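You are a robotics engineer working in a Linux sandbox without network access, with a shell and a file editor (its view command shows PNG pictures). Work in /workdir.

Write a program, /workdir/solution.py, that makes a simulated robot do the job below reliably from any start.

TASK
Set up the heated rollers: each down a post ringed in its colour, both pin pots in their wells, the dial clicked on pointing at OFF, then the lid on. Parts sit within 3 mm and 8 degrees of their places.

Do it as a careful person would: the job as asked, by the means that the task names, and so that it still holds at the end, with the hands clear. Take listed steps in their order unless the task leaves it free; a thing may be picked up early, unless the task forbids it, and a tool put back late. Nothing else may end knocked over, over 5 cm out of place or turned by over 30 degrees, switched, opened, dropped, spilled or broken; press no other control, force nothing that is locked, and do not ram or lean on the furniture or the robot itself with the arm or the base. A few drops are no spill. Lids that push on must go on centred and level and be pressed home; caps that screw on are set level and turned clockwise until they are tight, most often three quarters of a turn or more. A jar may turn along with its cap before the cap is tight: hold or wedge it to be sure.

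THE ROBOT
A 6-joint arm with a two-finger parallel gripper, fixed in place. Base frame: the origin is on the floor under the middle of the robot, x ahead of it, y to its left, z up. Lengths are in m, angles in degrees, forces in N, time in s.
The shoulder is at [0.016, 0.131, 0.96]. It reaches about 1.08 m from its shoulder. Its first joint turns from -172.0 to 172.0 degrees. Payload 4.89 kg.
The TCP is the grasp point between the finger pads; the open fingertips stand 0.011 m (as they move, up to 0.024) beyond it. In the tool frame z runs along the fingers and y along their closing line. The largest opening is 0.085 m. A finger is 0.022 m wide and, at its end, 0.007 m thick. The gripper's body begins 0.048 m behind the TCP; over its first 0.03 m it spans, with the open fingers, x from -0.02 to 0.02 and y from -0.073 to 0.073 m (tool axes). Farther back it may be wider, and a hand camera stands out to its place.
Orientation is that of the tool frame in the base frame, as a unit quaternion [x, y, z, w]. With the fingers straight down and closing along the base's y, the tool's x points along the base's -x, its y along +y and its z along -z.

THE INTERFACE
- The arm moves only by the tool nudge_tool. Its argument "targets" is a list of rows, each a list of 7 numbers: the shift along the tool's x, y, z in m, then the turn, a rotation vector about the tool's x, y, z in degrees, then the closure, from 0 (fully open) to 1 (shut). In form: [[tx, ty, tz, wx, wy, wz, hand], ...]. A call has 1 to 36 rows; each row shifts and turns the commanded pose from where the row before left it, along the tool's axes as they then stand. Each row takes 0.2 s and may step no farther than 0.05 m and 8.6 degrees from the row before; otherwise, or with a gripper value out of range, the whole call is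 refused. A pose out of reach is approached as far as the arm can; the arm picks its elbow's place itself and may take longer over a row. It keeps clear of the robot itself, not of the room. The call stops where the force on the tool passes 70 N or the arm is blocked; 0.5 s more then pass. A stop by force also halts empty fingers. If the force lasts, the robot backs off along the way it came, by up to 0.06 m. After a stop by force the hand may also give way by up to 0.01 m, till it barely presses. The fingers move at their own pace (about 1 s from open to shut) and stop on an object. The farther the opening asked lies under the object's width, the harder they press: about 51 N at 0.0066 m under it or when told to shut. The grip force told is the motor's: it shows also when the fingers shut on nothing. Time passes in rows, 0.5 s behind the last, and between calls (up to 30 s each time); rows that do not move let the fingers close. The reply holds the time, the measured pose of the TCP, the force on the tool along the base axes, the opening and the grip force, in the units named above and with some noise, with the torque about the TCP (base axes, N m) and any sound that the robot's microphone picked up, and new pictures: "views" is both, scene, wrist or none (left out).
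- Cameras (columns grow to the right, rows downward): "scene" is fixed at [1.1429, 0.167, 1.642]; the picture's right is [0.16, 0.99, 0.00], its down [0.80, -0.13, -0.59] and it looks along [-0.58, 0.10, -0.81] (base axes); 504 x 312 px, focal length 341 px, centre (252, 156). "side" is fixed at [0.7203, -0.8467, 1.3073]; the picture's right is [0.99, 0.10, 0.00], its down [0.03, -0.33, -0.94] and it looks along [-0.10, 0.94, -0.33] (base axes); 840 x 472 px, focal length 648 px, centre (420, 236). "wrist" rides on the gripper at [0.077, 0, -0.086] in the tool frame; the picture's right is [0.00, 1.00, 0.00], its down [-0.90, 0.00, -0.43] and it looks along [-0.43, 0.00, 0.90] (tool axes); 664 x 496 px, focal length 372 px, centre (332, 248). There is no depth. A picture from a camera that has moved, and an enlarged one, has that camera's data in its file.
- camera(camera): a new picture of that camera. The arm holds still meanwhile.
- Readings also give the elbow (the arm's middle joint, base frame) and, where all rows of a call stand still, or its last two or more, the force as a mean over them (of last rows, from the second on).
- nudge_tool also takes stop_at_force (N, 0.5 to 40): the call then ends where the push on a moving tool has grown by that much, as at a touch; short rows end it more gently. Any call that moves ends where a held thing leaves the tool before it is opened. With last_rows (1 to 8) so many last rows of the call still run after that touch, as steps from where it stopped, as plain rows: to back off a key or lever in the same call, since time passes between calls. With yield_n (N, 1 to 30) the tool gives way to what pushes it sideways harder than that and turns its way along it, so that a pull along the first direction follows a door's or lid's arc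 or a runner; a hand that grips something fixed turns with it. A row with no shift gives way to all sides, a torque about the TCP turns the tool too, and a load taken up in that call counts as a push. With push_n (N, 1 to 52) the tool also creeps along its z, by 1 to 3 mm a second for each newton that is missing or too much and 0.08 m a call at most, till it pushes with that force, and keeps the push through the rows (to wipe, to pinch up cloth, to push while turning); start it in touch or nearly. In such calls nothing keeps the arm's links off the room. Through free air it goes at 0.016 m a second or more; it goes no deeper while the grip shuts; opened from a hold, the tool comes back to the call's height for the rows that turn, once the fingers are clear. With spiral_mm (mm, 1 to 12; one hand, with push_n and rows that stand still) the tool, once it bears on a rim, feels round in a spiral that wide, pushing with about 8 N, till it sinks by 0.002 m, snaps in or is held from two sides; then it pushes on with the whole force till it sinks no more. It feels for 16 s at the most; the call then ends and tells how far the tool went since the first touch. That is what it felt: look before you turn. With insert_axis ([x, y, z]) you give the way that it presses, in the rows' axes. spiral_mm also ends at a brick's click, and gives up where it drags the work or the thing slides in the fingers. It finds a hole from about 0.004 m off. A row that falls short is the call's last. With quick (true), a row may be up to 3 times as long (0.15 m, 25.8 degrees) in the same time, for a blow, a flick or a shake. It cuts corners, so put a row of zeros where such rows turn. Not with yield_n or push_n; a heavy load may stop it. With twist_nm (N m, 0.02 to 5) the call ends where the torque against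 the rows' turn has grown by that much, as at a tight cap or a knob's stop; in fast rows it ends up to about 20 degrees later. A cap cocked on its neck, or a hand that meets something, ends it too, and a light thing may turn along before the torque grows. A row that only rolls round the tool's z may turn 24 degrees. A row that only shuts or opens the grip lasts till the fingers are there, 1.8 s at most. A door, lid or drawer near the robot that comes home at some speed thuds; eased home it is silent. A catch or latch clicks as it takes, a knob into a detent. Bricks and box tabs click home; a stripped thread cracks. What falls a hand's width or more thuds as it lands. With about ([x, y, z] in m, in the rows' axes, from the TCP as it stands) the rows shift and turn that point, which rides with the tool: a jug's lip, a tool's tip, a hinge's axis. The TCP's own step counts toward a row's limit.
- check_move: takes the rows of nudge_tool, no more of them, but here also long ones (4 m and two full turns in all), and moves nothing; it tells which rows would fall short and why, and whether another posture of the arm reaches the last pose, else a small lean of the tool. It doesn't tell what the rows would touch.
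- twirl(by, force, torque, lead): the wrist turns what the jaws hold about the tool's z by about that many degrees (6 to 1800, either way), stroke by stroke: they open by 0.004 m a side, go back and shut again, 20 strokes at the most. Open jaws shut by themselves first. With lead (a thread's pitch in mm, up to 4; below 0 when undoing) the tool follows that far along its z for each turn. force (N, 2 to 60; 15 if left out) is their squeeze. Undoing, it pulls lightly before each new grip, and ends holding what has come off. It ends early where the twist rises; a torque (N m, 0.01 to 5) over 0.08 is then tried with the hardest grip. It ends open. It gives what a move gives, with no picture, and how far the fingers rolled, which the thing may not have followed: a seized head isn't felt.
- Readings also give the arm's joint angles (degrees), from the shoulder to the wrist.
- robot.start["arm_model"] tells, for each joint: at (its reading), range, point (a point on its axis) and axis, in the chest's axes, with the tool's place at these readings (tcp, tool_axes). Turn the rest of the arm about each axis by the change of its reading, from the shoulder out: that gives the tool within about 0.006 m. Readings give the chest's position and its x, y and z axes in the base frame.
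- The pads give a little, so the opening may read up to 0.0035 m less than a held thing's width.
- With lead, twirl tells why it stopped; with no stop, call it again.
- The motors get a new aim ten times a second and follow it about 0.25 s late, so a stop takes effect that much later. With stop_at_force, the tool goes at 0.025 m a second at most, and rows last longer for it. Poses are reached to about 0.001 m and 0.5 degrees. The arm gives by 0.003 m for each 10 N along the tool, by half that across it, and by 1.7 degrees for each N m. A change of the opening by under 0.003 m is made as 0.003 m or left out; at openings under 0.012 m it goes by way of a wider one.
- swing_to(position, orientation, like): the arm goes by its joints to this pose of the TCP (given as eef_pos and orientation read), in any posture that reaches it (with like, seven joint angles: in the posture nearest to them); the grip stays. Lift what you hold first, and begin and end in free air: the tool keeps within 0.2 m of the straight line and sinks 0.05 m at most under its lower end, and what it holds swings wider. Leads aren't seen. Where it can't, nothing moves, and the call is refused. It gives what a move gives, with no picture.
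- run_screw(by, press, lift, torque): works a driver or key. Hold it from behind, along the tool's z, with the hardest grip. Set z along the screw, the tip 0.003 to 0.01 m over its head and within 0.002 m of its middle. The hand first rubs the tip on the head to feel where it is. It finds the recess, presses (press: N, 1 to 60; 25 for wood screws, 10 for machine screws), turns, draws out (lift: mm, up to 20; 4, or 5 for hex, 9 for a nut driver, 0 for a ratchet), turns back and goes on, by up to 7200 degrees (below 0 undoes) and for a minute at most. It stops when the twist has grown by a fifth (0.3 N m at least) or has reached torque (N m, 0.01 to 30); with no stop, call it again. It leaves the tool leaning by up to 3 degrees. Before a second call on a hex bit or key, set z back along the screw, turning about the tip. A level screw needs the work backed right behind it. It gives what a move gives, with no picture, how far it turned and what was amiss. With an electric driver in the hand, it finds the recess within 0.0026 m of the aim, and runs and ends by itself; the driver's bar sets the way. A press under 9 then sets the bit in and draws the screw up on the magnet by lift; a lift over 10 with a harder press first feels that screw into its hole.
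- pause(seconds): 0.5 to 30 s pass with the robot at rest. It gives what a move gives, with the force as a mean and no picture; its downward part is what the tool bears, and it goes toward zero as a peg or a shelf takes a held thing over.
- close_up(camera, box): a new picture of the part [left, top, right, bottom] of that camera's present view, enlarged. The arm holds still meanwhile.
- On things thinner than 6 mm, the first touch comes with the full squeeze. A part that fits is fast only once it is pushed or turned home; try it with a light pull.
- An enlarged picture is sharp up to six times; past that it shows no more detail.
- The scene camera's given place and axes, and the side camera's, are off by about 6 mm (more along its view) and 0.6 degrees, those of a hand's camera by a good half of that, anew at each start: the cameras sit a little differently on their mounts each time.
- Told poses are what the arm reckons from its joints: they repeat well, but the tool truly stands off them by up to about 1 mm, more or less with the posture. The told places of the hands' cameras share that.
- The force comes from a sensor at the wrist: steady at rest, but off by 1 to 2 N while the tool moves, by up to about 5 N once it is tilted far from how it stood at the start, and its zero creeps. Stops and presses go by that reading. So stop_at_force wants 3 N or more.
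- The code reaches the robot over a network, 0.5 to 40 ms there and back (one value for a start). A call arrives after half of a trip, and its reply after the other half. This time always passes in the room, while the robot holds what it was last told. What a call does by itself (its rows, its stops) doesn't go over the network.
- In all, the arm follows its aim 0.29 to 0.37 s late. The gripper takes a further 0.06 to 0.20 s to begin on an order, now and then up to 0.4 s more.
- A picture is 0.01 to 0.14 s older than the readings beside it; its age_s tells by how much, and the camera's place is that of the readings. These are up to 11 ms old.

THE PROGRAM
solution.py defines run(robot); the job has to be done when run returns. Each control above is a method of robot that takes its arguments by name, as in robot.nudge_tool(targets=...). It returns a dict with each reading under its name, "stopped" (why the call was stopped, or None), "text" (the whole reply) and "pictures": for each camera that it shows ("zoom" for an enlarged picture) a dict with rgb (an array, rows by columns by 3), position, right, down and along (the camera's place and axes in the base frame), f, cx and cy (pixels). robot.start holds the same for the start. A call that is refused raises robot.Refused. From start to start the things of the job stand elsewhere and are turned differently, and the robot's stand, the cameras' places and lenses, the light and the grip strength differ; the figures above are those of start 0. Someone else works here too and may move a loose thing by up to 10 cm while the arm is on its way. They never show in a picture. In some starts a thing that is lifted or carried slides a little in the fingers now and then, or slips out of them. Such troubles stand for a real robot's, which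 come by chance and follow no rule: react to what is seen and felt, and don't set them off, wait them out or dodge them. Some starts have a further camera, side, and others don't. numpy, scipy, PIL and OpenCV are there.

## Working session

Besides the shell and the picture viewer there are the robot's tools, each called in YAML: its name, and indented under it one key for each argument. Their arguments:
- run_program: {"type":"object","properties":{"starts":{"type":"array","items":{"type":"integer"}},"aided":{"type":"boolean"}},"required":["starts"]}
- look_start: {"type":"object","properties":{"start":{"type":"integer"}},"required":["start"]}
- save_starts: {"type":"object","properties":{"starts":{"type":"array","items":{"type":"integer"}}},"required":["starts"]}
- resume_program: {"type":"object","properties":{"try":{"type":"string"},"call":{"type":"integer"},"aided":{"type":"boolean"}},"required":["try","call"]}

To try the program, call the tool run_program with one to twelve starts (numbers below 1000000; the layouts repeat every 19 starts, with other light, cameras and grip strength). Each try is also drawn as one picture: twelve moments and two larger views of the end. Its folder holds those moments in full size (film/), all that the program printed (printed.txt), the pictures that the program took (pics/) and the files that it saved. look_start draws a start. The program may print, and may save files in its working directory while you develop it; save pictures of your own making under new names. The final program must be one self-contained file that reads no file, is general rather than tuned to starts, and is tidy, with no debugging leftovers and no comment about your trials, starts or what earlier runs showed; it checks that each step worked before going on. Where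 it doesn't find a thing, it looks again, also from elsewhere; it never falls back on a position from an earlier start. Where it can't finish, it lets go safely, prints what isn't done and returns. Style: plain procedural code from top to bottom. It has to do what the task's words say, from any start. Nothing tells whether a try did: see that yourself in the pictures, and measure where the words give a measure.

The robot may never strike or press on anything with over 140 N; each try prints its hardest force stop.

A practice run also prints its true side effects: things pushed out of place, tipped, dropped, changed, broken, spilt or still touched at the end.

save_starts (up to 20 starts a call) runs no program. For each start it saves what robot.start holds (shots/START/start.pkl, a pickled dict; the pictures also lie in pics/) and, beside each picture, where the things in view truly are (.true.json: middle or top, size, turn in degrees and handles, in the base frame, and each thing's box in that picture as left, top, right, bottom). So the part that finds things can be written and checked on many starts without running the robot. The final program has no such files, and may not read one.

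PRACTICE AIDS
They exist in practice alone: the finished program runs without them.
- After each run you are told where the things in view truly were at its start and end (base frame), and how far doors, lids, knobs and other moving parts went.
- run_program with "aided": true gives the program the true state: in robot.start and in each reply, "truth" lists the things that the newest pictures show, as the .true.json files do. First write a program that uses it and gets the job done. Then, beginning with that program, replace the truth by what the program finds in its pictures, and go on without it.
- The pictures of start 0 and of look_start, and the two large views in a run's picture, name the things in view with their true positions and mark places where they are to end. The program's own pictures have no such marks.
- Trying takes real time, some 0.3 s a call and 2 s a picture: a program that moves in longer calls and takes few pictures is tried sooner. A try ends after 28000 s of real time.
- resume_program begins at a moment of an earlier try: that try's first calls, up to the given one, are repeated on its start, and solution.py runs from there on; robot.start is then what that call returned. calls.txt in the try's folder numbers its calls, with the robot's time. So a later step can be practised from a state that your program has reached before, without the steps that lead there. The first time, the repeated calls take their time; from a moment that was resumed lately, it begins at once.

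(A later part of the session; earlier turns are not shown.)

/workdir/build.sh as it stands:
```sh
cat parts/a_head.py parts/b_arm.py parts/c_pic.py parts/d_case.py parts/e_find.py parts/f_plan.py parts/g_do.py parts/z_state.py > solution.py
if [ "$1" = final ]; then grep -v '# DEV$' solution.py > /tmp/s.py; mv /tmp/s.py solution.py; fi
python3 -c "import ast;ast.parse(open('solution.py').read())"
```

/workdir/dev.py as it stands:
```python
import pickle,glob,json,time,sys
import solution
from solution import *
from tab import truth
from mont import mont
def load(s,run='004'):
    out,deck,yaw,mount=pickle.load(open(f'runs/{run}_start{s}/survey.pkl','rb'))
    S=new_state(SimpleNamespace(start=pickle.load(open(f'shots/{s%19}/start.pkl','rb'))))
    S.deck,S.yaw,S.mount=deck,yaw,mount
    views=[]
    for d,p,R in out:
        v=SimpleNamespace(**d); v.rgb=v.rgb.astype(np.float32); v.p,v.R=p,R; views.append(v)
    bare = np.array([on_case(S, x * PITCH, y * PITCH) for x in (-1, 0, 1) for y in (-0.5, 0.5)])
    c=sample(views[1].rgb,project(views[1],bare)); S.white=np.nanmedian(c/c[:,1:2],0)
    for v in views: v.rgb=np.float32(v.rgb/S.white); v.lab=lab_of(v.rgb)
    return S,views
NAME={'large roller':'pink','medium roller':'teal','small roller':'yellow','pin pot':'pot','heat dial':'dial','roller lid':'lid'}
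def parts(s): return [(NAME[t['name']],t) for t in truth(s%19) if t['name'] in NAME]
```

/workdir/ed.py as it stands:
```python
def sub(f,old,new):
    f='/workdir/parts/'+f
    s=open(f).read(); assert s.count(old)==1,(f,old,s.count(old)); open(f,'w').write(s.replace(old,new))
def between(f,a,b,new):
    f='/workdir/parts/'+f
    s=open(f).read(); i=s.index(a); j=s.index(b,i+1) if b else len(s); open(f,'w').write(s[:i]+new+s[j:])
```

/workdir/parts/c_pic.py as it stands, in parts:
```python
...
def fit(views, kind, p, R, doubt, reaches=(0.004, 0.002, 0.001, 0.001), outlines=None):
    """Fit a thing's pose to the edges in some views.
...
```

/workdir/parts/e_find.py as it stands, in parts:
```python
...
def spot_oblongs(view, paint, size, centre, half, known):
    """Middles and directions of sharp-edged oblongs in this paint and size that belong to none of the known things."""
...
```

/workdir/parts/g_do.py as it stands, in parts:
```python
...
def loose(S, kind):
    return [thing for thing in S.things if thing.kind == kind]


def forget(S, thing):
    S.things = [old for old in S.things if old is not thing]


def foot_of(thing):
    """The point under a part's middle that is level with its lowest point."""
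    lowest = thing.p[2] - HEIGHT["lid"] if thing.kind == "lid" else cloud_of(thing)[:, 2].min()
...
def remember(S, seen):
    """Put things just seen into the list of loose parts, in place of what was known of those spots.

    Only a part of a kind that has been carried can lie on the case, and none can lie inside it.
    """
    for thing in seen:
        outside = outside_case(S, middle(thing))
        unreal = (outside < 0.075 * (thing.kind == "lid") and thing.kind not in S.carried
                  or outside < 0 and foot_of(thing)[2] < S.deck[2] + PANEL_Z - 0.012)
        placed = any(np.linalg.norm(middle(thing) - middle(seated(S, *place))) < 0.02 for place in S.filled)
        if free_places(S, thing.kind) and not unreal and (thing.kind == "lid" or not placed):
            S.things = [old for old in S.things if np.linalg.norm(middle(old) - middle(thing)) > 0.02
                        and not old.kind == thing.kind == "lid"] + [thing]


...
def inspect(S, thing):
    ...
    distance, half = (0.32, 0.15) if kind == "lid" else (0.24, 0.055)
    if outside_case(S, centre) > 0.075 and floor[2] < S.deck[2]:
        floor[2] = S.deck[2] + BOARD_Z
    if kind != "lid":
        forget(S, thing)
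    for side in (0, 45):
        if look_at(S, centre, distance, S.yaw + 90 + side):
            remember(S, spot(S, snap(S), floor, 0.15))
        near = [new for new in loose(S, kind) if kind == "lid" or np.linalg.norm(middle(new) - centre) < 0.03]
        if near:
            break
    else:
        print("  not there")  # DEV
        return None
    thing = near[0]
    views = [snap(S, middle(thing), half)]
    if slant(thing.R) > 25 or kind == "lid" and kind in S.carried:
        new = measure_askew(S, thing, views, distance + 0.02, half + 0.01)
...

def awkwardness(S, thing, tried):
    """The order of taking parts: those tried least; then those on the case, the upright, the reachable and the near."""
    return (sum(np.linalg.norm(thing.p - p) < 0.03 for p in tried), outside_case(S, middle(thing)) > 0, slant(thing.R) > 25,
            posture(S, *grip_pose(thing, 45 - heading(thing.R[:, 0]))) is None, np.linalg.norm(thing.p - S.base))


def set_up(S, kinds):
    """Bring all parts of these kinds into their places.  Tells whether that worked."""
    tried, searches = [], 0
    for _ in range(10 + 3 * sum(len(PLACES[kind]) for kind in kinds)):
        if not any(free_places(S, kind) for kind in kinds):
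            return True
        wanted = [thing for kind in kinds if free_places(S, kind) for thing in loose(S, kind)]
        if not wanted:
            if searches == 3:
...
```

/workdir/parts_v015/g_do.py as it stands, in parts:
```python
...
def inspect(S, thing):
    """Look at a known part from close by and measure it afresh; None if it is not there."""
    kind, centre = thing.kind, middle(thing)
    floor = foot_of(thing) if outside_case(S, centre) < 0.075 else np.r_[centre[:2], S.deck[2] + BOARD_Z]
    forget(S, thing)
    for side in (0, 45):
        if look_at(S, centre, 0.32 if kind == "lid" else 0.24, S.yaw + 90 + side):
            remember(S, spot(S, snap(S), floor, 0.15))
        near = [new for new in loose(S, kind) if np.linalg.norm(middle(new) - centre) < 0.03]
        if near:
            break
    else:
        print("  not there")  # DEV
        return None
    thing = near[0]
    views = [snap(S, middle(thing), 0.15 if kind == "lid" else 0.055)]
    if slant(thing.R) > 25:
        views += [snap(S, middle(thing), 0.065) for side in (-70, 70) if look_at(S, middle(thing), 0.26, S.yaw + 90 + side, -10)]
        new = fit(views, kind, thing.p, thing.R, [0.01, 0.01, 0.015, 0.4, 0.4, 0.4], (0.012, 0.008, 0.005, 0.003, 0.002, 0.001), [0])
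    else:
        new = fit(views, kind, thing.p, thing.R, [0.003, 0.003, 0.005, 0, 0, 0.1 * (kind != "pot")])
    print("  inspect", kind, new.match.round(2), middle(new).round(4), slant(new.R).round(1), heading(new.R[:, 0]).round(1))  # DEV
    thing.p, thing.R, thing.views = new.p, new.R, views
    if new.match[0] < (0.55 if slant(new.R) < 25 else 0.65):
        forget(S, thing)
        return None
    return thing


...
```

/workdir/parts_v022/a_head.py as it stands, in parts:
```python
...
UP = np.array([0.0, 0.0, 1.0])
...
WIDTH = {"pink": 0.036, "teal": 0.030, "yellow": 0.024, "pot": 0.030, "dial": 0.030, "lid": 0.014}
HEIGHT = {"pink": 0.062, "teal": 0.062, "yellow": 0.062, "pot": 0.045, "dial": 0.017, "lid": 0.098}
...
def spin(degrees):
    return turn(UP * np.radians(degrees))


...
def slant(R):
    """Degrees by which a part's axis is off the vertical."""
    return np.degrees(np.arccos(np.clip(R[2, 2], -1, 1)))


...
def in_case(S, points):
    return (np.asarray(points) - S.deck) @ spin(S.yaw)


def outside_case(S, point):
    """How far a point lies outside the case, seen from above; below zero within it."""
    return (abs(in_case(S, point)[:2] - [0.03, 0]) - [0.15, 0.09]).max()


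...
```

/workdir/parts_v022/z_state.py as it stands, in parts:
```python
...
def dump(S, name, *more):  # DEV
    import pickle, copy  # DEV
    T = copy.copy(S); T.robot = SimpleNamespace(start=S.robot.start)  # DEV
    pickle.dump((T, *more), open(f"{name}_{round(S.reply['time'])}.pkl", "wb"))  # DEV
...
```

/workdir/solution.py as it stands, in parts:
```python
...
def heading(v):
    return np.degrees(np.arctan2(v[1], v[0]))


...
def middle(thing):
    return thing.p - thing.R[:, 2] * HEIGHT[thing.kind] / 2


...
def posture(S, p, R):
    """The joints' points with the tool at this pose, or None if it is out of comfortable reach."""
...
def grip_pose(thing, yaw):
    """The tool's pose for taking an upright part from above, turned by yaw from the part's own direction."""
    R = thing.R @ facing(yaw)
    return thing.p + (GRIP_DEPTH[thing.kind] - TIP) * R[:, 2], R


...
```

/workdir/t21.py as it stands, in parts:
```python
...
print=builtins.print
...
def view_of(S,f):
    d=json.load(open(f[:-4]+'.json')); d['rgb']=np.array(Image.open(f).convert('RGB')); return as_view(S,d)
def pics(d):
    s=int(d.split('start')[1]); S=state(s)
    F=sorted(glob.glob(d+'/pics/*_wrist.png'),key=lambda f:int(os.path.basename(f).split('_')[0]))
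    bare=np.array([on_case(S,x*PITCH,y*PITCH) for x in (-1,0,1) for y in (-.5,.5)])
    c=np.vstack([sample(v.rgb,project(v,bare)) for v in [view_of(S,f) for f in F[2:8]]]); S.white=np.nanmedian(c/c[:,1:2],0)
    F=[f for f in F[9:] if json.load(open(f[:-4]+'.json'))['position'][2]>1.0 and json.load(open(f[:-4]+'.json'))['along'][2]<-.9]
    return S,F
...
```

```bash
cd /workdir && bash build.sh && ls runs | grep -E '^0(19|20|21|22)' && cat > t31.py <<'EOF'
from t21 import *
import sys
def lids(S,v,floor,half):
    out=[]
    doubt=[0.01,0.01,0.02,0.2,0.2,0.1]
    for p,yaw in spot_oblongs(v,"lid",(0.060,WIDTH["lid"]),floor+(HEIGHT["lid"]-0.008)*UP,half,[]):
        t=fit([v],"lid",p+0.008*UP,spin(yaw),doubt,(0.007,0.005,0.004,0.002,0.001),[0])
        if t.match[0]>(0.4 if outside_case(S,t.p)>0.075 else 0.75):
            b=fit([v],"lid",t.p,t.R,[0.004]*3+[0.08]*3,(0.012,0.008,0.004,0.002,0.001))
            out.append((in_case(S,t.p).round(3),round(slant(t.R)),t.match.round(2),b.match.round(2)))
    return out
d='runs/023_start39'
S,F=pics(d)
for f in F:
    n=int(os.path.basename(f).split('_')[0])
    if 420<n<503:
        v=view_of(S,f); floor=v.at+v.axes[:,2]*(.7675-v.at[2])/v.axes[2,2]
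        print(n,*lids(S,v,floor,.28))
print(in_case(S,[0.266,0.805,0.866]))
EOF
python3 t31.py
```

```text
019_start30
020_start30
021_start30
022_start30
422
424
426
429
431 (array([-0.389, -0.016,  0.056]), 3, array([1.]), array([0.86, 0.44]))
433
440
442 (array([-0.389, -0.017,  0.056]), 3, array([1.]), array([0.83, 0.47])) (array([-0.14 ,  0.032,  0.053]), 9, array([0.78]), array([0.75, 0.1 ]))
445
454
456
458
460
463 (array([-0.389, -0.017,  0.056]), 3, array([1.]), array([0.88, 0.42])) (array([-0.14 , -0.024,  0.053]), 10, array([0.8]), array([0.75, 0.19]))
465
467 (array([-0.134,  0.011,  0.056]), 11, array([0.78]), array([0.78, 0.09]))
469
471 (array([-0.388, -0.02 ,  0.056]), 1, array([0.98]), array([0.95, 0.89]))
474 (array([-0.132, -0.046,  0.063]), 13, array([0.77]), array([0.66, 0.1 ])) (array([-0.129,  0.037,  0.054]), 11, array([0.78]), array([0.84, 0.1 ])) (array([-0.13 , -0.   ,  0.054]), 11, array([0.78]), array([0.38, 0.3 ]))
476
480
482 (array([-0.391, -0.011,  0.055]), 3, array([1.]), array([0.73, 0.74])) (array([-0.148, -0.054,  0.056]), 9, array([0.79]), array([0.78, 0.12]))
485
487
489
491
500 (array([-0.392, -0.013,  0.056]), 1, array([1.]), array([0.81, 0.66]))
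[-0.39143564 -0.01555635  0.057     ]
```

```bash
cd /workdir && cat > t32.py <<'EOF'
from t21 import *
import sys
def lids(S,v,floor,half,carried):
    out=[]
    doubt=[0.01,0.01,0.02,0.2,0.2,0.1] if carried else [0.006,0.006,0.004,0,0,0.1]
    for p,yaw in spot_oblongs(v,"lid",(0.060,WIDTH["lid"]),floor+(HEIGHT["lid"]-0.008)*UP,half,[]):
        t=fit([v],"lid",p+0.008*UP,spin(yaw),doubt,(0.007,0.005,0.004,0.002,0.001),[0])
        o=outside_case(S,t.p)
        if t.match[0]>(0.4 if o>0.075 else 0.75) and (carried or o>0.075):
            out.append((carried,in_case(S,t.p).round(3),round(slant(t.R)),t.match[0].round(2)))
    return out
def job(d):
    S,F=pics(d); out=[]
    for f in F[:-3]:
        v=view_of(S,f); floor=v.at+v.axes[:,2]*(.7675-v.at[2])/v.axes[2,2]
        for c in (0,1):
            out+=[(os.path.basename(f)[:3],)+r for r in lids(S,v,floor,.28 if v.at[2]>1.09 else .15,c)]
    return d,out
if __name__=='__main__':
    with Pool(2) as p: R=p.map(job,sorted(glob.glob('runs/023_start*')),1)
    pickle.dump(R,open('/tmp/lids.pkl','wb'))
    for d,out in R:
        real=[r for r in out if r[2][0]<-0.3 and abs(r[2][1])<0.06 and abs(r[2][2]-0.057)<0.012]
        fake=[r for r in out if not any(r is q for q in real)]
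        print(d[-2:],'real',len(real),min([r[4] for r in real]+[9]),'fake0',[(r[0],tuple(r[2].tolist()),float(r[4])) for r in fake if not r[1]][:4],'fake1',len([r for r in fake if r[1]]),sorted([float(r[4]) for r in fake if r[1]])[-3:])
EOF
time python3 t32.py
```

```text
38 real 6 0.89 fake0 [] fake1 3 [0.8, 0.81, 0.84]
39 real 30 0.8 fake0 [] fake1 28 [0.84, 0.84, 0.84]
40 real 6 0.88 fake0 [] fake1 8 [0.81, 0.81, 0.83]
41 real 2 0.52 fake0 [] fake1 6 [0.78, 0.8, 0.81]
42 real 6 0.72 fake0 [] fake1 3 [0.8, 0.81, 0.83]
43 real 8 0.84 fake0 [] fake1 5 [0.78, 0.78, 0.8]
44 real 9 0.8 fake0 [] fake1 11 [0.81, 0.81, 0.97]
45 real 8 0.98 fake0 [] fake1 4 [0.78, 0.78, 0.8]
46 real 4 0.98 fake0 [] fake1 8 [0.78, 0.78, 0.83]
47 real 6 0.92 fake0 [] fake1 4 [0.77, 0.78, 0.81]
48 real 10 0.63 fake0 [] fake1 9 [0.8, 0.8, 0.83]
49 real 6 0.83 fake0 [] fake1 7 [0.78, 0.8, 0.8]
real	1m5.804s
user	2m6.814s
sys	0m2.418s
```

```bash
cd /workdir && cat > fix24.py <<'EOF'
from ed import *
sub('g_do.py','''            S.things = [old for old in S.things if np.linalg.norm(middle(old) - middle(thing)) > 0.02
                        and not old.kind == thing.kind == "lid"] + [thing]
''','''            S.things = [old for old in S.things if np.linalg.norm(middle(old) - middle(thing)) > 0.02] + [thing]
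''')
sub('g_do.py','''        near = [new for new in loose(S, kind) if kind == "lid" or np.linalg.norm(middle(new) - centre) < 0.03]
''','''        near = [new for new in loose(S, kind) if np.linalg.norm(middle(new) - centre) < 0.03]
''')
sub('g_do.py','''        forget(S, thing)
        return None
    return thing
''','''        forget(S, thing)
        return None
    if kind == "lid":      # there is only one: whatever else looked like it is dropped from the list
        S.things = [old for old in S.things if old is thing or old.kind != "lid"]
    return thing
''')
between('g_do.py','def awkwardness','def set_up','''def awkwardness(S, thing, tried):
    """The order of taking parts: those tried least; then those on the case, the upright, the reachable and the near.

    Of several things that look like the lid, the best match comes first.
    """
    if thing.kind == "lid":
        return -thing.match[0]
    tries = sum(np.linalg.norm(thing.p - p) < 0.03 for p in tried)
    far = posture(S, *grip_pose(thing, 45 - heading(thing.R[:, 0]))) is None
    return tries, outside_case(S, middle(thing)) > 0, slant(thing.R) > 25, far, np.linalg.norm(thing.p - S.base)


''')
EOF
python3 fix24.py && bash build.sh && sed -n '/^def inspect/,/^# ----/p' solution.py; grep -n -B1 -A1 'close_up' runs/023_start39/calls.txt | tail -40 | head -24; for s in 40 44 45 48 49; do echo == $s; grep -B4 -A7 -E 'TAKE STOCK' runs/023_start$s/log.txt | cut -c1-170; done
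```

```text
def inspect(S, thing):
    """Look at a known part from close by and measure it afresh; None if it is not there."""
    kind, centre, floor = thing.kind, middle(thing), foot_of(thing)
    distance, half = (0.32, 0.15) if kind == "lid" else (0.24, 0.055)
    if outside_case(S, centre) > 0.075 and floor[2] < S.deck[2]:
        floor[2] = S.deck[2] + BOARD_Z
    if kind != "lid":
        forget(S, thing)
    for side in (0, 45):
        if look_at(S, centre, distance, S.yaw + 90 + side):
            remember(S, spot(S, snap(S), floor, 0.15))
        near = [new for new in loose(S, kind) if np.linalg.norm(middle(new) - centre) < 0.03]
        if near:
            break
    else:
        print("  not there")  # DEV
        return None
    thing = near[0]
    views = [snap(S, middle(thing), half)]
    if slant(thing.R) > 25 or kind == "lid" and kind in S.carried:
        new = measure_askew(S, thing, views, distance + 0.02, half + 0.01)
    else:
        new = fit(views, kind, thing.p, thing.R, [0.003, 0.003, 0.005, 0, 0, 0.1 * (kind != "pot")])
    print("  inspect", kind, new.match.round(2), middle(new).round(4), slant(new.R).round(1), heading(new.R[:, 0]).round(1))  # DEV
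    thing.p, thing.R, thing.views = new.p, new.R, views
    lying = kind != "lid" and 25 < slant(new.R) < 155
    if new.match.mean() < (0.65 if lying else 0.5) or (lying and kind == "dial" and not find_arrow(S, thing)):
        forget(S, thing)
        return None
    if kind == "lid":      # there is only one: whatever else looked like it is dropped from the list
        S.things = [old for old in S.things if old is thing or old.kind != "lid"]
    return thing


# ---------------------------------------------------------------- handling
357-357 537.8 s nudge_tool
358:358 537.8 s close_up
359:359 537.9 s close_up
360:360 537.9 s close_up
361-361 541.9 s nudge_tool
362-362 542.0 s camera
363:363 543.0 s close_up
364-364 544.1 s nudge_tool
--
387-387 587.2 s camera
388:388 588.2 s close_up
389-389 591.2 s nudge_tool
390:390 591.2 s close_up
391-391 596.3 s nudge_tool
392:392 596.3 s close_up
393-393 599.2 s nudge_tool
--
398-398 609.3 s camera
399:399 610.2 s close_up
400-400 612.7 s nudge_tool
401:401 612.7 s close_up
402-402 617.7 s nudge_tool
403:403 617.7 s close_up
404-404 618.9 s nudge_tool
== 40
  above [1. 1.] [1. 1.] [0.5756 0.1304 0.7771] -5.0
  grip 0.03 45.5 [0.5, -0.5, 3.3]
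  hand [0.77 1.  ] [ 0.3 -0.2 11.1] [-0.   0.  -0.1] 0.03
  STOPPED stopped in row 11: the held thing left the tool; the commanded pose is now the measured one [0.491 0.261 0.893] None
  TAKE STOCK
  case [0.6 0.9 0.9 0.8 0.6 0.5 0.7 0.4 0.6 1.  0.7] [0.1 0.4 0. ] 0.06
  review doubts teal (0.026, 0.0) False
  sits teal None [1.   0.97] [ 0.7 -0.2  0.6] [0.  0.  0.2]
  review 12 []
  review doubts pink (-0.078, 0.052) False
  sits pink None [0.5  0.47] [-0.3  0.1  0. ] [ 0.   0.  -0.2]
  sits pink 90 [1.   0.84] [-0.1  0.4 -0.2] [ 0.   0.  -0.1]
== 44
  above [0.98 0.96] [0.95 0.92] [0.6761 0.2042 0.799 ] -81.6
  grip 0.0355 38.6 [-0.1, -0.9, 3.4]
  hand [0.77 0.94] [ 0.6  0.3 -2.1] [0.  0.  0.5] 0.0355
  STOPPED stopped in row 6: the held thing left the tool; the commanded pose is now the measured one [0.664 0.231 0.954] None
  TAKE STOCK
  case [0.6 1.  0.5 0.6 0.9 0.7 1.  0.7 1.  0.5 1. ] [0.2 0.  0. ] 0.03
  review 9 []
  review doubts pink (-0.078, 0.052) False
  sits pink None [0.64 1.  ] [ 0.7  0.1 -0.2] [0.  0.  0.1]
  review doubts teal (-0.078, 0.0) False
  sits teal None [0.58 0.92] [-0.3 -0.2 -0.6] [ 0.   0.  -0.1]
  review doubts teal (-0.026, 0.0) False
== 45
  rescue True 0.036 0.014 [-0.01  0.52 -0.85] [-0.01  0.85  0.52] [-0.172 -0.003  0.021]
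  still [0.78]
  grip 0.0359 22.2 [-0.5, -0.6, -0.1]
  hand [0.67] [-8.9  0.1 11.5] [ 0.1  0.6 -0.3] 0.0359
  TAKE STOCK
  case [0.7 1.  0.8 1.  0.8 0.6 0.6 0.5 1.  0.6 1. ] [0.2 0.1 0. ] -0.11
  review 9 []
  review doubts pink (-0.078, 0.052) False
  sits pink None [0.63 1.  ] [ 0.8  0.1 -0.3] [0.  0.  0.3]
  review doubts teal (-0.078, 0.0) False
  sits teal None [0.43 1.  ] [ 0.3  0.2 -1.6] [0.  0.  0.1]
  sits teal 90 [1.  0.7] [ 0.6 -0.4  0.2] [0.  0.  0.5]
== 48
  PUT BACK
  hand [0.7 1. ] [-0.6 -0.2  0.8] [0.  0.1 0.1]
  down 0.0 True [0.0, 0.2, 0.3] None
calib 8 [0.36 0.81 0.89 0.84 0.85 0.78 0.82 0.59 0.88 0.75 0.77] [0. 0. 0.] [0. 0. 0.] [0.4465 0.3627 0.8092] -45.1
  TAKE STOCK
  case [0.5 0.9 1.  0.9 1.  1.  0.8 0.2 1.  1.  1. ] [ 0.  -0.2  0. ] 0.01
  review 12 []
  review doubts pink (-0.078, 0.052) False
  sits pink None [0.55 1.  ] [ 0.1 -0.4 -0.2] [0.  0.  0.2]
  review doubts teal (-0.078, 0.0) False
  sits teal None [0.46 0.94] [0.  0.3 0.2] [0. 0. 0.]
  sits teal 90 [1.   0.98] [0.1 0.1 0.7] [ 0.   0.  -0.1]
== 49
  above [0.95 0.99] [1. 1.] [0.8879 0.2293 0.8012] 40.0
  grip 0.0294 24.8 [0.2, 0.0, 0.6]
  hand [0.62 0.89] [ 0.2 -0.8 -2.4] [-0.  -0.1  0.1] 0.0294
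  STOPPED stopped in row 19: the held thing left the tool; the commanded pose is now the measured one [0.679 0.342 0.956] thud
  TAKE STOCK
  case [0.8 1.  1.  1.  0.4 1.  0.5 0.6 0.6 0.8 0.8] [0.2 0.1 0. ] 0.04
  review doubts teal (-0.078, 0.0) False
  sits teal None [0.61 0.94] [ 0.2 -0.2 -1. ] [0. 0. 0.]
  review 8 [('teal', array([0.155, 0.015, 0.008]), 88)]
  review doubts pink (-0.078, 0.052) False
  sits pink None [0.75 1.  ] [ 0.2  0.3 -0.4] [ 0.   0.  -0.5]
  review doubts teal (-0.078, 0.0) False
```

save_starts:
  starts: [39]

```text
shots/39: start.pkl, pics/000_scene.true.json, pics/000_wrist.true.json, pics/000_side.true.json
```

```bash
cd /workdir && grep -B9 -A1 'PUT BACK' runs/023_start48/log.txt | cut -c1-170; LIDOUT=1 python3 mkresume.py 023_start39 "lid" && python3 -c "import ast;ast.parse(open('solution.py').read());print('ok')" && tail -22 solution.py | cut -c1-100 | head -5
```

```text
  hand [0.73] [-0.2  0.   0.4] [-0.2 -0.2  0. ]
  down -0.1 True [0.2, 0.1, 0.6] None
  sits pot None [0.78] [ 0.1  0.3 -0.1] [0. 0. 0.]
dial [0.579 0.121 0.778] 447
  inspect dial [1. 1.] [0.5781 0.122  0.7773] 0.0 -91.0
  above [1.   0.99] [1. 1.] [0.5781 0.122  0.7774] -91.0
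  grip 0.0301 47.3 [0.5, 0.4, 0.1]
  hand [0.69 1.  ] [ 0.4 -0.2 10.3] [ 0.   0.  -0.2] 0.0301
  case [0.5 0.  0.  0.  0.2 0.  0.  0.3 0.1 0.  0.4] [0.3 0.  0. ] -0.12
  PUT BACK
  hand [0.7 1. ] [-0.6 -0.2  0.8] [0.  0.1 0.1]
ok
    clear_hand(S)
    missing = [f"{len(free_places(S, kind))} x {kind}" for kind in PLACES if free_places(S, kind)]
    print("Not in place: " + ", ".join(missing) if missing else "The heated rollers are set up.")
    __import__("builtins").print(missing, round(S.reply["time"]))  # DEV
```

resume_program:
  try: "023_start39"
  call: 375

```text
start 39: the program ran to its end; ended at 648 s after 49 calls; force stops 0; side effects: none; picture: runs/025_start39/film.png
truly, at the start (base frame, m): large roller middle [0.693, 0.342, 0.799], turned 57.0 degrees; large roller middle [0.786, 0.349, 0.799], turned -80.0 degrees; large roller middle [0.896, 0.285, 0.799], turned 141.0 degrees; large roller middle [0.43, 0.659, 0.799], turned -35.0 degrees; medium roller middle [0.492, 0.748, 0.799], turned 171.0 degrees; medium roller middle [0.421, 0.783, 0.799], turned -78.0 degrees; medium roller middle [0.805, 0.427, 0.799], turned -60.0 degrees; medium roller middle [0.861, 0.38, 0.799], turned -12.0 degrees; small roller middle [0.305, 0.671, 0.799], turned -53.0 degrees; small roller middle [0.828, 0.298, 0.799], turned 46.0 degrees; pin pot middle [0.351, 0.598, 0.79], turned 53.0 degrees; pin pot middle [0.808, 0.204, 0.79], turned -89.0 degrees; roller lid middle [0.278, 0.804, 0.817], turned 45.0 degrees; heat dial middle [0.696, 0.24, 0.776], turned -118.0 degrees
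truly, at the end (base frame, m): large roller middle [0.536, 0.631, 0.84], turned 135.0 degrees; large roller middle [0.609, 0.557, 0.84], turned -47.0 degrees; large roller middle [0.647, 0.52, 0.84], turned 135.0 degrees; large roller middle [0.572, 0.593, 0.84], turned -45.0 degrees; medium roller middle [0.572, 0.521, 0.84], turned 135.0 degrees; medium roller middle [0.536, 0.557, 0.84], turned -45.0 degrees; medium roller middle [0.5, 0.594, 0.84], turned -45.0 degrees; medium roller middle [0.61, 0.483, 0.84], turned -45.0 degrees; small roller middle [0.499, 0.52, 0.84], turned -45.0 degrees; small roller middle [0.536, 0.484, 0.84], turned 136.0 degrees; pin pot middle [0.462, 0.558, 0.831], turned 68.0 degrees; pin pot middle [0.572, 0.447, 0.831], turned -90.0 degrees; roller lid middle [0.554, 0.539, 0.851], turned -45.0 degrees; heat dial middle [0.629, 0.407, 0.811], turned -45.0 degrees; roller case middle [0.575, 0.517, 0.811], turned -45.0 degrees; craft board middle [0.542, 0.54, 0.764], turned -45.0 degrees
truly, parts that move: face brush head turns from 0 (shut) to 360 (open) degrees: 0 at the start, 0 to 0 on the way, 0 at the end; left bench drawer slides from 0 (shut) to 280 (open) mm: 0 at the start, 0 to 0 on the way, 0 at the end; palette lid turns from 0 (shut) to 115 (open) degrees: -0 at the start, -0 to -0 on the way, -0 at the end; right bench drawer slides from 0 (shut) to 280 (open) mm: 0 at the start, 0 to 0 on the way, 0 at the end
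[] 648
```

```bash
cd /workdir
cp -r parts parts_v025; cut -c1-140 runs/025_start39/log.txt | tail -14; for r in 019 020 021 022; do echo == $r; head -3 runs/${r}_start30/calls.txt; grep -n -E 'INDUCED|^lid|inspect|set up|Not in' runs/${r}_start30/log.txt | cut -c1-120; wc -l < runs/${r}_start30/calls.txt; done; ls runs/020_start30; history | tail -1
```

```text
  case [0.4 0.8 0.3 0.7 1.  0.8 0.8 0.4 0.7 0.9 0.5] [-0.5  0.   0. ] -0.03
  review 13 [('lid', array([-0.396, -0.017,  0.003]), 3)]
  review 13 [('lid', array([-0.396, -0.017,  0.003]), 3)]
lid [0.262 0.808 0.812] 599
  inspect lid [0.71 0.83] [0.2645 0.8048 0.8154] 0.1 47.6
  above [0.77 0.79] [0.95 0.75] [0.2645 0.8048 0.8155] 47.6
  grip 0.014 33.2 [0.2, -0.2, 0.4]
  hand [0.81 0.69] [-0.5  0.3  7.9] [0.1 0.2 0.2] 0.014
  case [0.5 1.  0.  0.9 0.6 0.5 0.5 0.  0.  1.  1. ] [-0.6  0.5  0. ] 0.06
  hand [0.75 0.76] [-0.  -0.5 -0.4] [ 0.1 -0.2  0.2]
  down -0.3 False [-0.2, -0.6, 3.9] None
  push 20 {} [0.5535 0.5394 0.9063] [-2.2, -2.6, 18.5] None chest axes: [[1.0, 0.0, 0.0004], [0.0, 1.0, 0.0004], [-0.0004, -0.0004, 1.0]]
  sits lid None [0.92 0.75] [-0.2  0.2 -0. ] [ 0.   0.  -0.1]
The heated rollers are set up.
== 019
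1 4.1 s nudge_tool
2 4.1 s camera
3 8.3 s nudge_tool
18:lid [0.315 0.681 0.812] 941
19:  inspect lid [0.95 0.94] [0.3165 0.6781 0.8153] 0.0 128.0
23:  INDUCED DROP 13 30 [-0.233 -0.011  0.189]
36:lid [0.454 0.553 0.812] 989
37:  inspect lid [0.95 0.89] [0.4526 0.5529 0.8154] 0.0 56.5
41:  INDUCED DROP 12 20 [-0.078 -0.003  0.192]
213:Not in place: 1 x lid
884
== 020
1 4.1 s nudge_tool
2 4.1 s camera
3 8.3 s nudge_tool
21:lid [0.315 0.68  0.812] 944
22:  inspect lid [0.98 0.94] [0.3167 0.6784 0.8154] 0.0 128.0
26:  INDUCED DROP 11 19 [-0.149 -0.008  0.191]
36:lid [0.499 0.517 0.834] 1004
37:  inspect lid [0.81 0.79] [0.5076 0.5159 0.8401] 12.7 131.7
41:  INDUCED DROP 9 12 [ 0.   -0.    0.19]
56:lid [0.57  0.47  0.842] 1107
57:  inspect lid [0.52 0.63] [0.5799 0.4597 0.8642] 26.3 124.6
67:lid [0.571 0.47  0.842] 1172
68:  inspect lid [0.59 0.65] [0.5801 0.4596 0.8642] 26.2 124.6
90:lid [0.58  0.472 0.857] 1350
91:  inspect lid [0.55 0.64] [0.5801 0.4595 0.864 ] 26.2 124.6
113:lid [0.571 0.47  0.842] 1533
114:  inspect lid [0.64 0.66] [0.5801 0.4595 0.864 ] 26.2 124.6
115:Not in place: 1 x lid
821
== 021
1 4.1 s nudge_tool
2 4.1 s camera
3 8.3 s nudge_tool
16:lid [0.57  0.47  0.842] 1122
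17:  inspect lid [0.54 0.63] [0.58   0.4593 0.8643] 26.2 124.6
21:  INDUCED DROP 10 11 [ 0.001 -0.001  0.19 ]
27:lid [0.731 0.33  0.863] 1169
28:  inspect lid [0.6  0.59] [0.6298 0.3906 0.8535] 1.8 134.8
32:  INDUCED DROP 2 5 [0.   0.   0.19]
38:lid [0.632 0.399 0.852] 1218
42:lid [0.55  0.517 0.812] 1237
65:lid [0.629 0.394 0.854] 1411
88:lid [0.63  0.393 0.854] 1589
90:Not in place: 1 x lid
854
== 022
1 4.1 s nudge_tool
2 4.1 s camera
3 8.3 s nudge_tool
7:lid [0.634 0.397 0.854] 1234
8:  inspect lid [0.73 0.61] [0.6324 0.3983 0.8558] 3.1 137.2
17:The heated rollers are set up.
783
calls.txt
film
film.png
hand.pkl
log.txt
pics
printed.txt
solution.py
```

```bash
cd /workdir && awk '$2>1020 && $2<1056' runs/020_start30/calls.txt | tr '\n' ';'; echo; diff <(cut -d' ' -f1-4 runs/020_start30/calls.txt) <(cut -d' ' -f1-4 runs/021_start30/calls.txt) | head -2; LIDOUT=1 python3 mkresume.py 015_start30 "lid" && python3 -c "import ast;ast.parse(open('solution.py').read());print('ok')"; grep -c _new_state solution.py
```

```text
651 1026.2 s nudge_tool;652 1026.2 s camera;653 1027.3 s nudge_tool;654 1029.3 s nudge_tool;655 1031.5 s nudge_tool;656 1032.5 s nudge_tool;657 1032.5 s camera;658 1033.7 s nudge_tool;659 1036.9 s nudge_tool;660 1037.9 s nudge_tool;661 1039.5 s nudge_tool;662 1043.3 s nudge_tool;663 1043.3 s camera;664 1044.5 s nudge_tool;665 1044.5 s camera;666 1050.8 s nudge_tool;667 1050.8 s camera;
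662,821c662,854
< 662 1043.3 s nudge_tool
ok
2
```

resume_program:
  try: "020_start30"
  call: 661

```text
start 30: the program ran to its end; ended at 1282 s after 99 calls; force stops 0; side effects: none; picture: runs/026_start30/film.png
truly, at the start (base frame, m): large roller middle [0.788, 0.23, 0.799], turned -20.0 degrees; large roller middle [0.838, 0.18, 0.799], turned -85.0 degrees; large roller middle [0.939, 0.135, 0.799], turned -119.0 degrees; large roller middle [0.5, 0.517, 0.799], turned -35.0 degrees; medium roller middle [0.55, 0.567, 0.799], turned -110.0 degrees; medium roller middle [0.47, 0.593, 0.799], turned 68.0 degrees; medium roller middle [0.857, 0.275, 0.799], turned -10.0 degrees; medium roller middle [0.887, 0.23, 0.799], turned 40.0 degrees; small roller middle [0.375, 0.512, 0.799], turned 58.0 degrees; small roller middle [0.885, 0.11, 0.799], turned 164.0 degrees; pin pot middle [0.443, 0.481, 0.79], turned -151.0 degrees; pin pot middle [0.846, 0.064, 0.79], turned -135.0 degrees; roller lid middle [0.316, 0.68, 0.817], turned -52.0 degrees; heat dial middle [0.782, 0.156, 0.776], turned 34.0 degrees; craft board middle [0.612, 0.4, 0.764], turned -45.0 degrees; roller case middle [0.645, 0.377, 0.811], turned -45.0 degrees
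truly, at the end (base frame, m): large roller middle [0.716, 0.379, 0.84], turned -45.0 degrees; large roller middle [0.642, 0.453, 0.84], turned -45.0 degrees; large roller middle [0.679, 0.416, 0.84], turned -45.0 degrees; large roller middle [0.605, 0.49, 0.84], turned -45.0 degrees; medium roller middle [0.606, 0.416, 0.84], turned -44.0 degrees; medium roller middle [0.569, 0.453, 0.84], turned 134.0 degrees; medium roller middle [0.642, 0.38, 0.84], turned 135.0 degrees; medium roller middle [0.679, 0.342, 0.84], turned 135.0 degrees; small roller middle [0.569, 0.379, 0.84], turned -45.0 degrees; small roller middle [0.605, 0.343, 0.84], turned 135.0 degrees; pin pot middle [0.642, 0.305, 0.831], turned 48.0 degrees; pin pot middle [0.532, 0.417, 0.831], turned -135.0 degrees; roller lid middle [0.623, 0.399, 0.851], turned -45.0 degrees; heat dial middle [0.699, 0.266, 0.811], turned -46.0 degrees; roller case middle [0.645, 0.377, 0.811], turned -45.0 degrees; craft board middle [0.612, 0.4, 0.764], turned -45.0 degrees
truly, parts that move: face brush head turns from 0 (shut) to 360 (open) degrees: 0 at the start, 0 to 0 on the way, 0 at the end; palette lid turns from 0 (shut) to 115 (open) degrees: -0 at the start, -0 to -0 on the way, -0 at the end; glass cleaner trigger turns from 0 (shut) to 22 (open) degrees: -0 at the start, -0 to -0 on the way, -0 at the end; jewellery bath lid turns from 0 (shut) to 100 (open) degrees: -0 at the start, -0 to -0 on the way, -0 at the end; mask pump slides from 0 (shut) to 11 (open) mm: -0 at the start, -0 to -0 on the way, -0 at the end
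[] 1282
```

```bash
cd /workdir && bash build.sh final && grep -c -E 'DEV|pickle|open\(|_new_state' solution.py; wc -l solution.py; md5sum solution.py; cp solution.py final_v026.py; python3 -c "import solution; print(solution.run)"
```

```text
0
1173 solution.py
4f88e5eadf3dae6eaf5853074f4d483a  solution.py
<function run at 0x7f0db90422a0>
```

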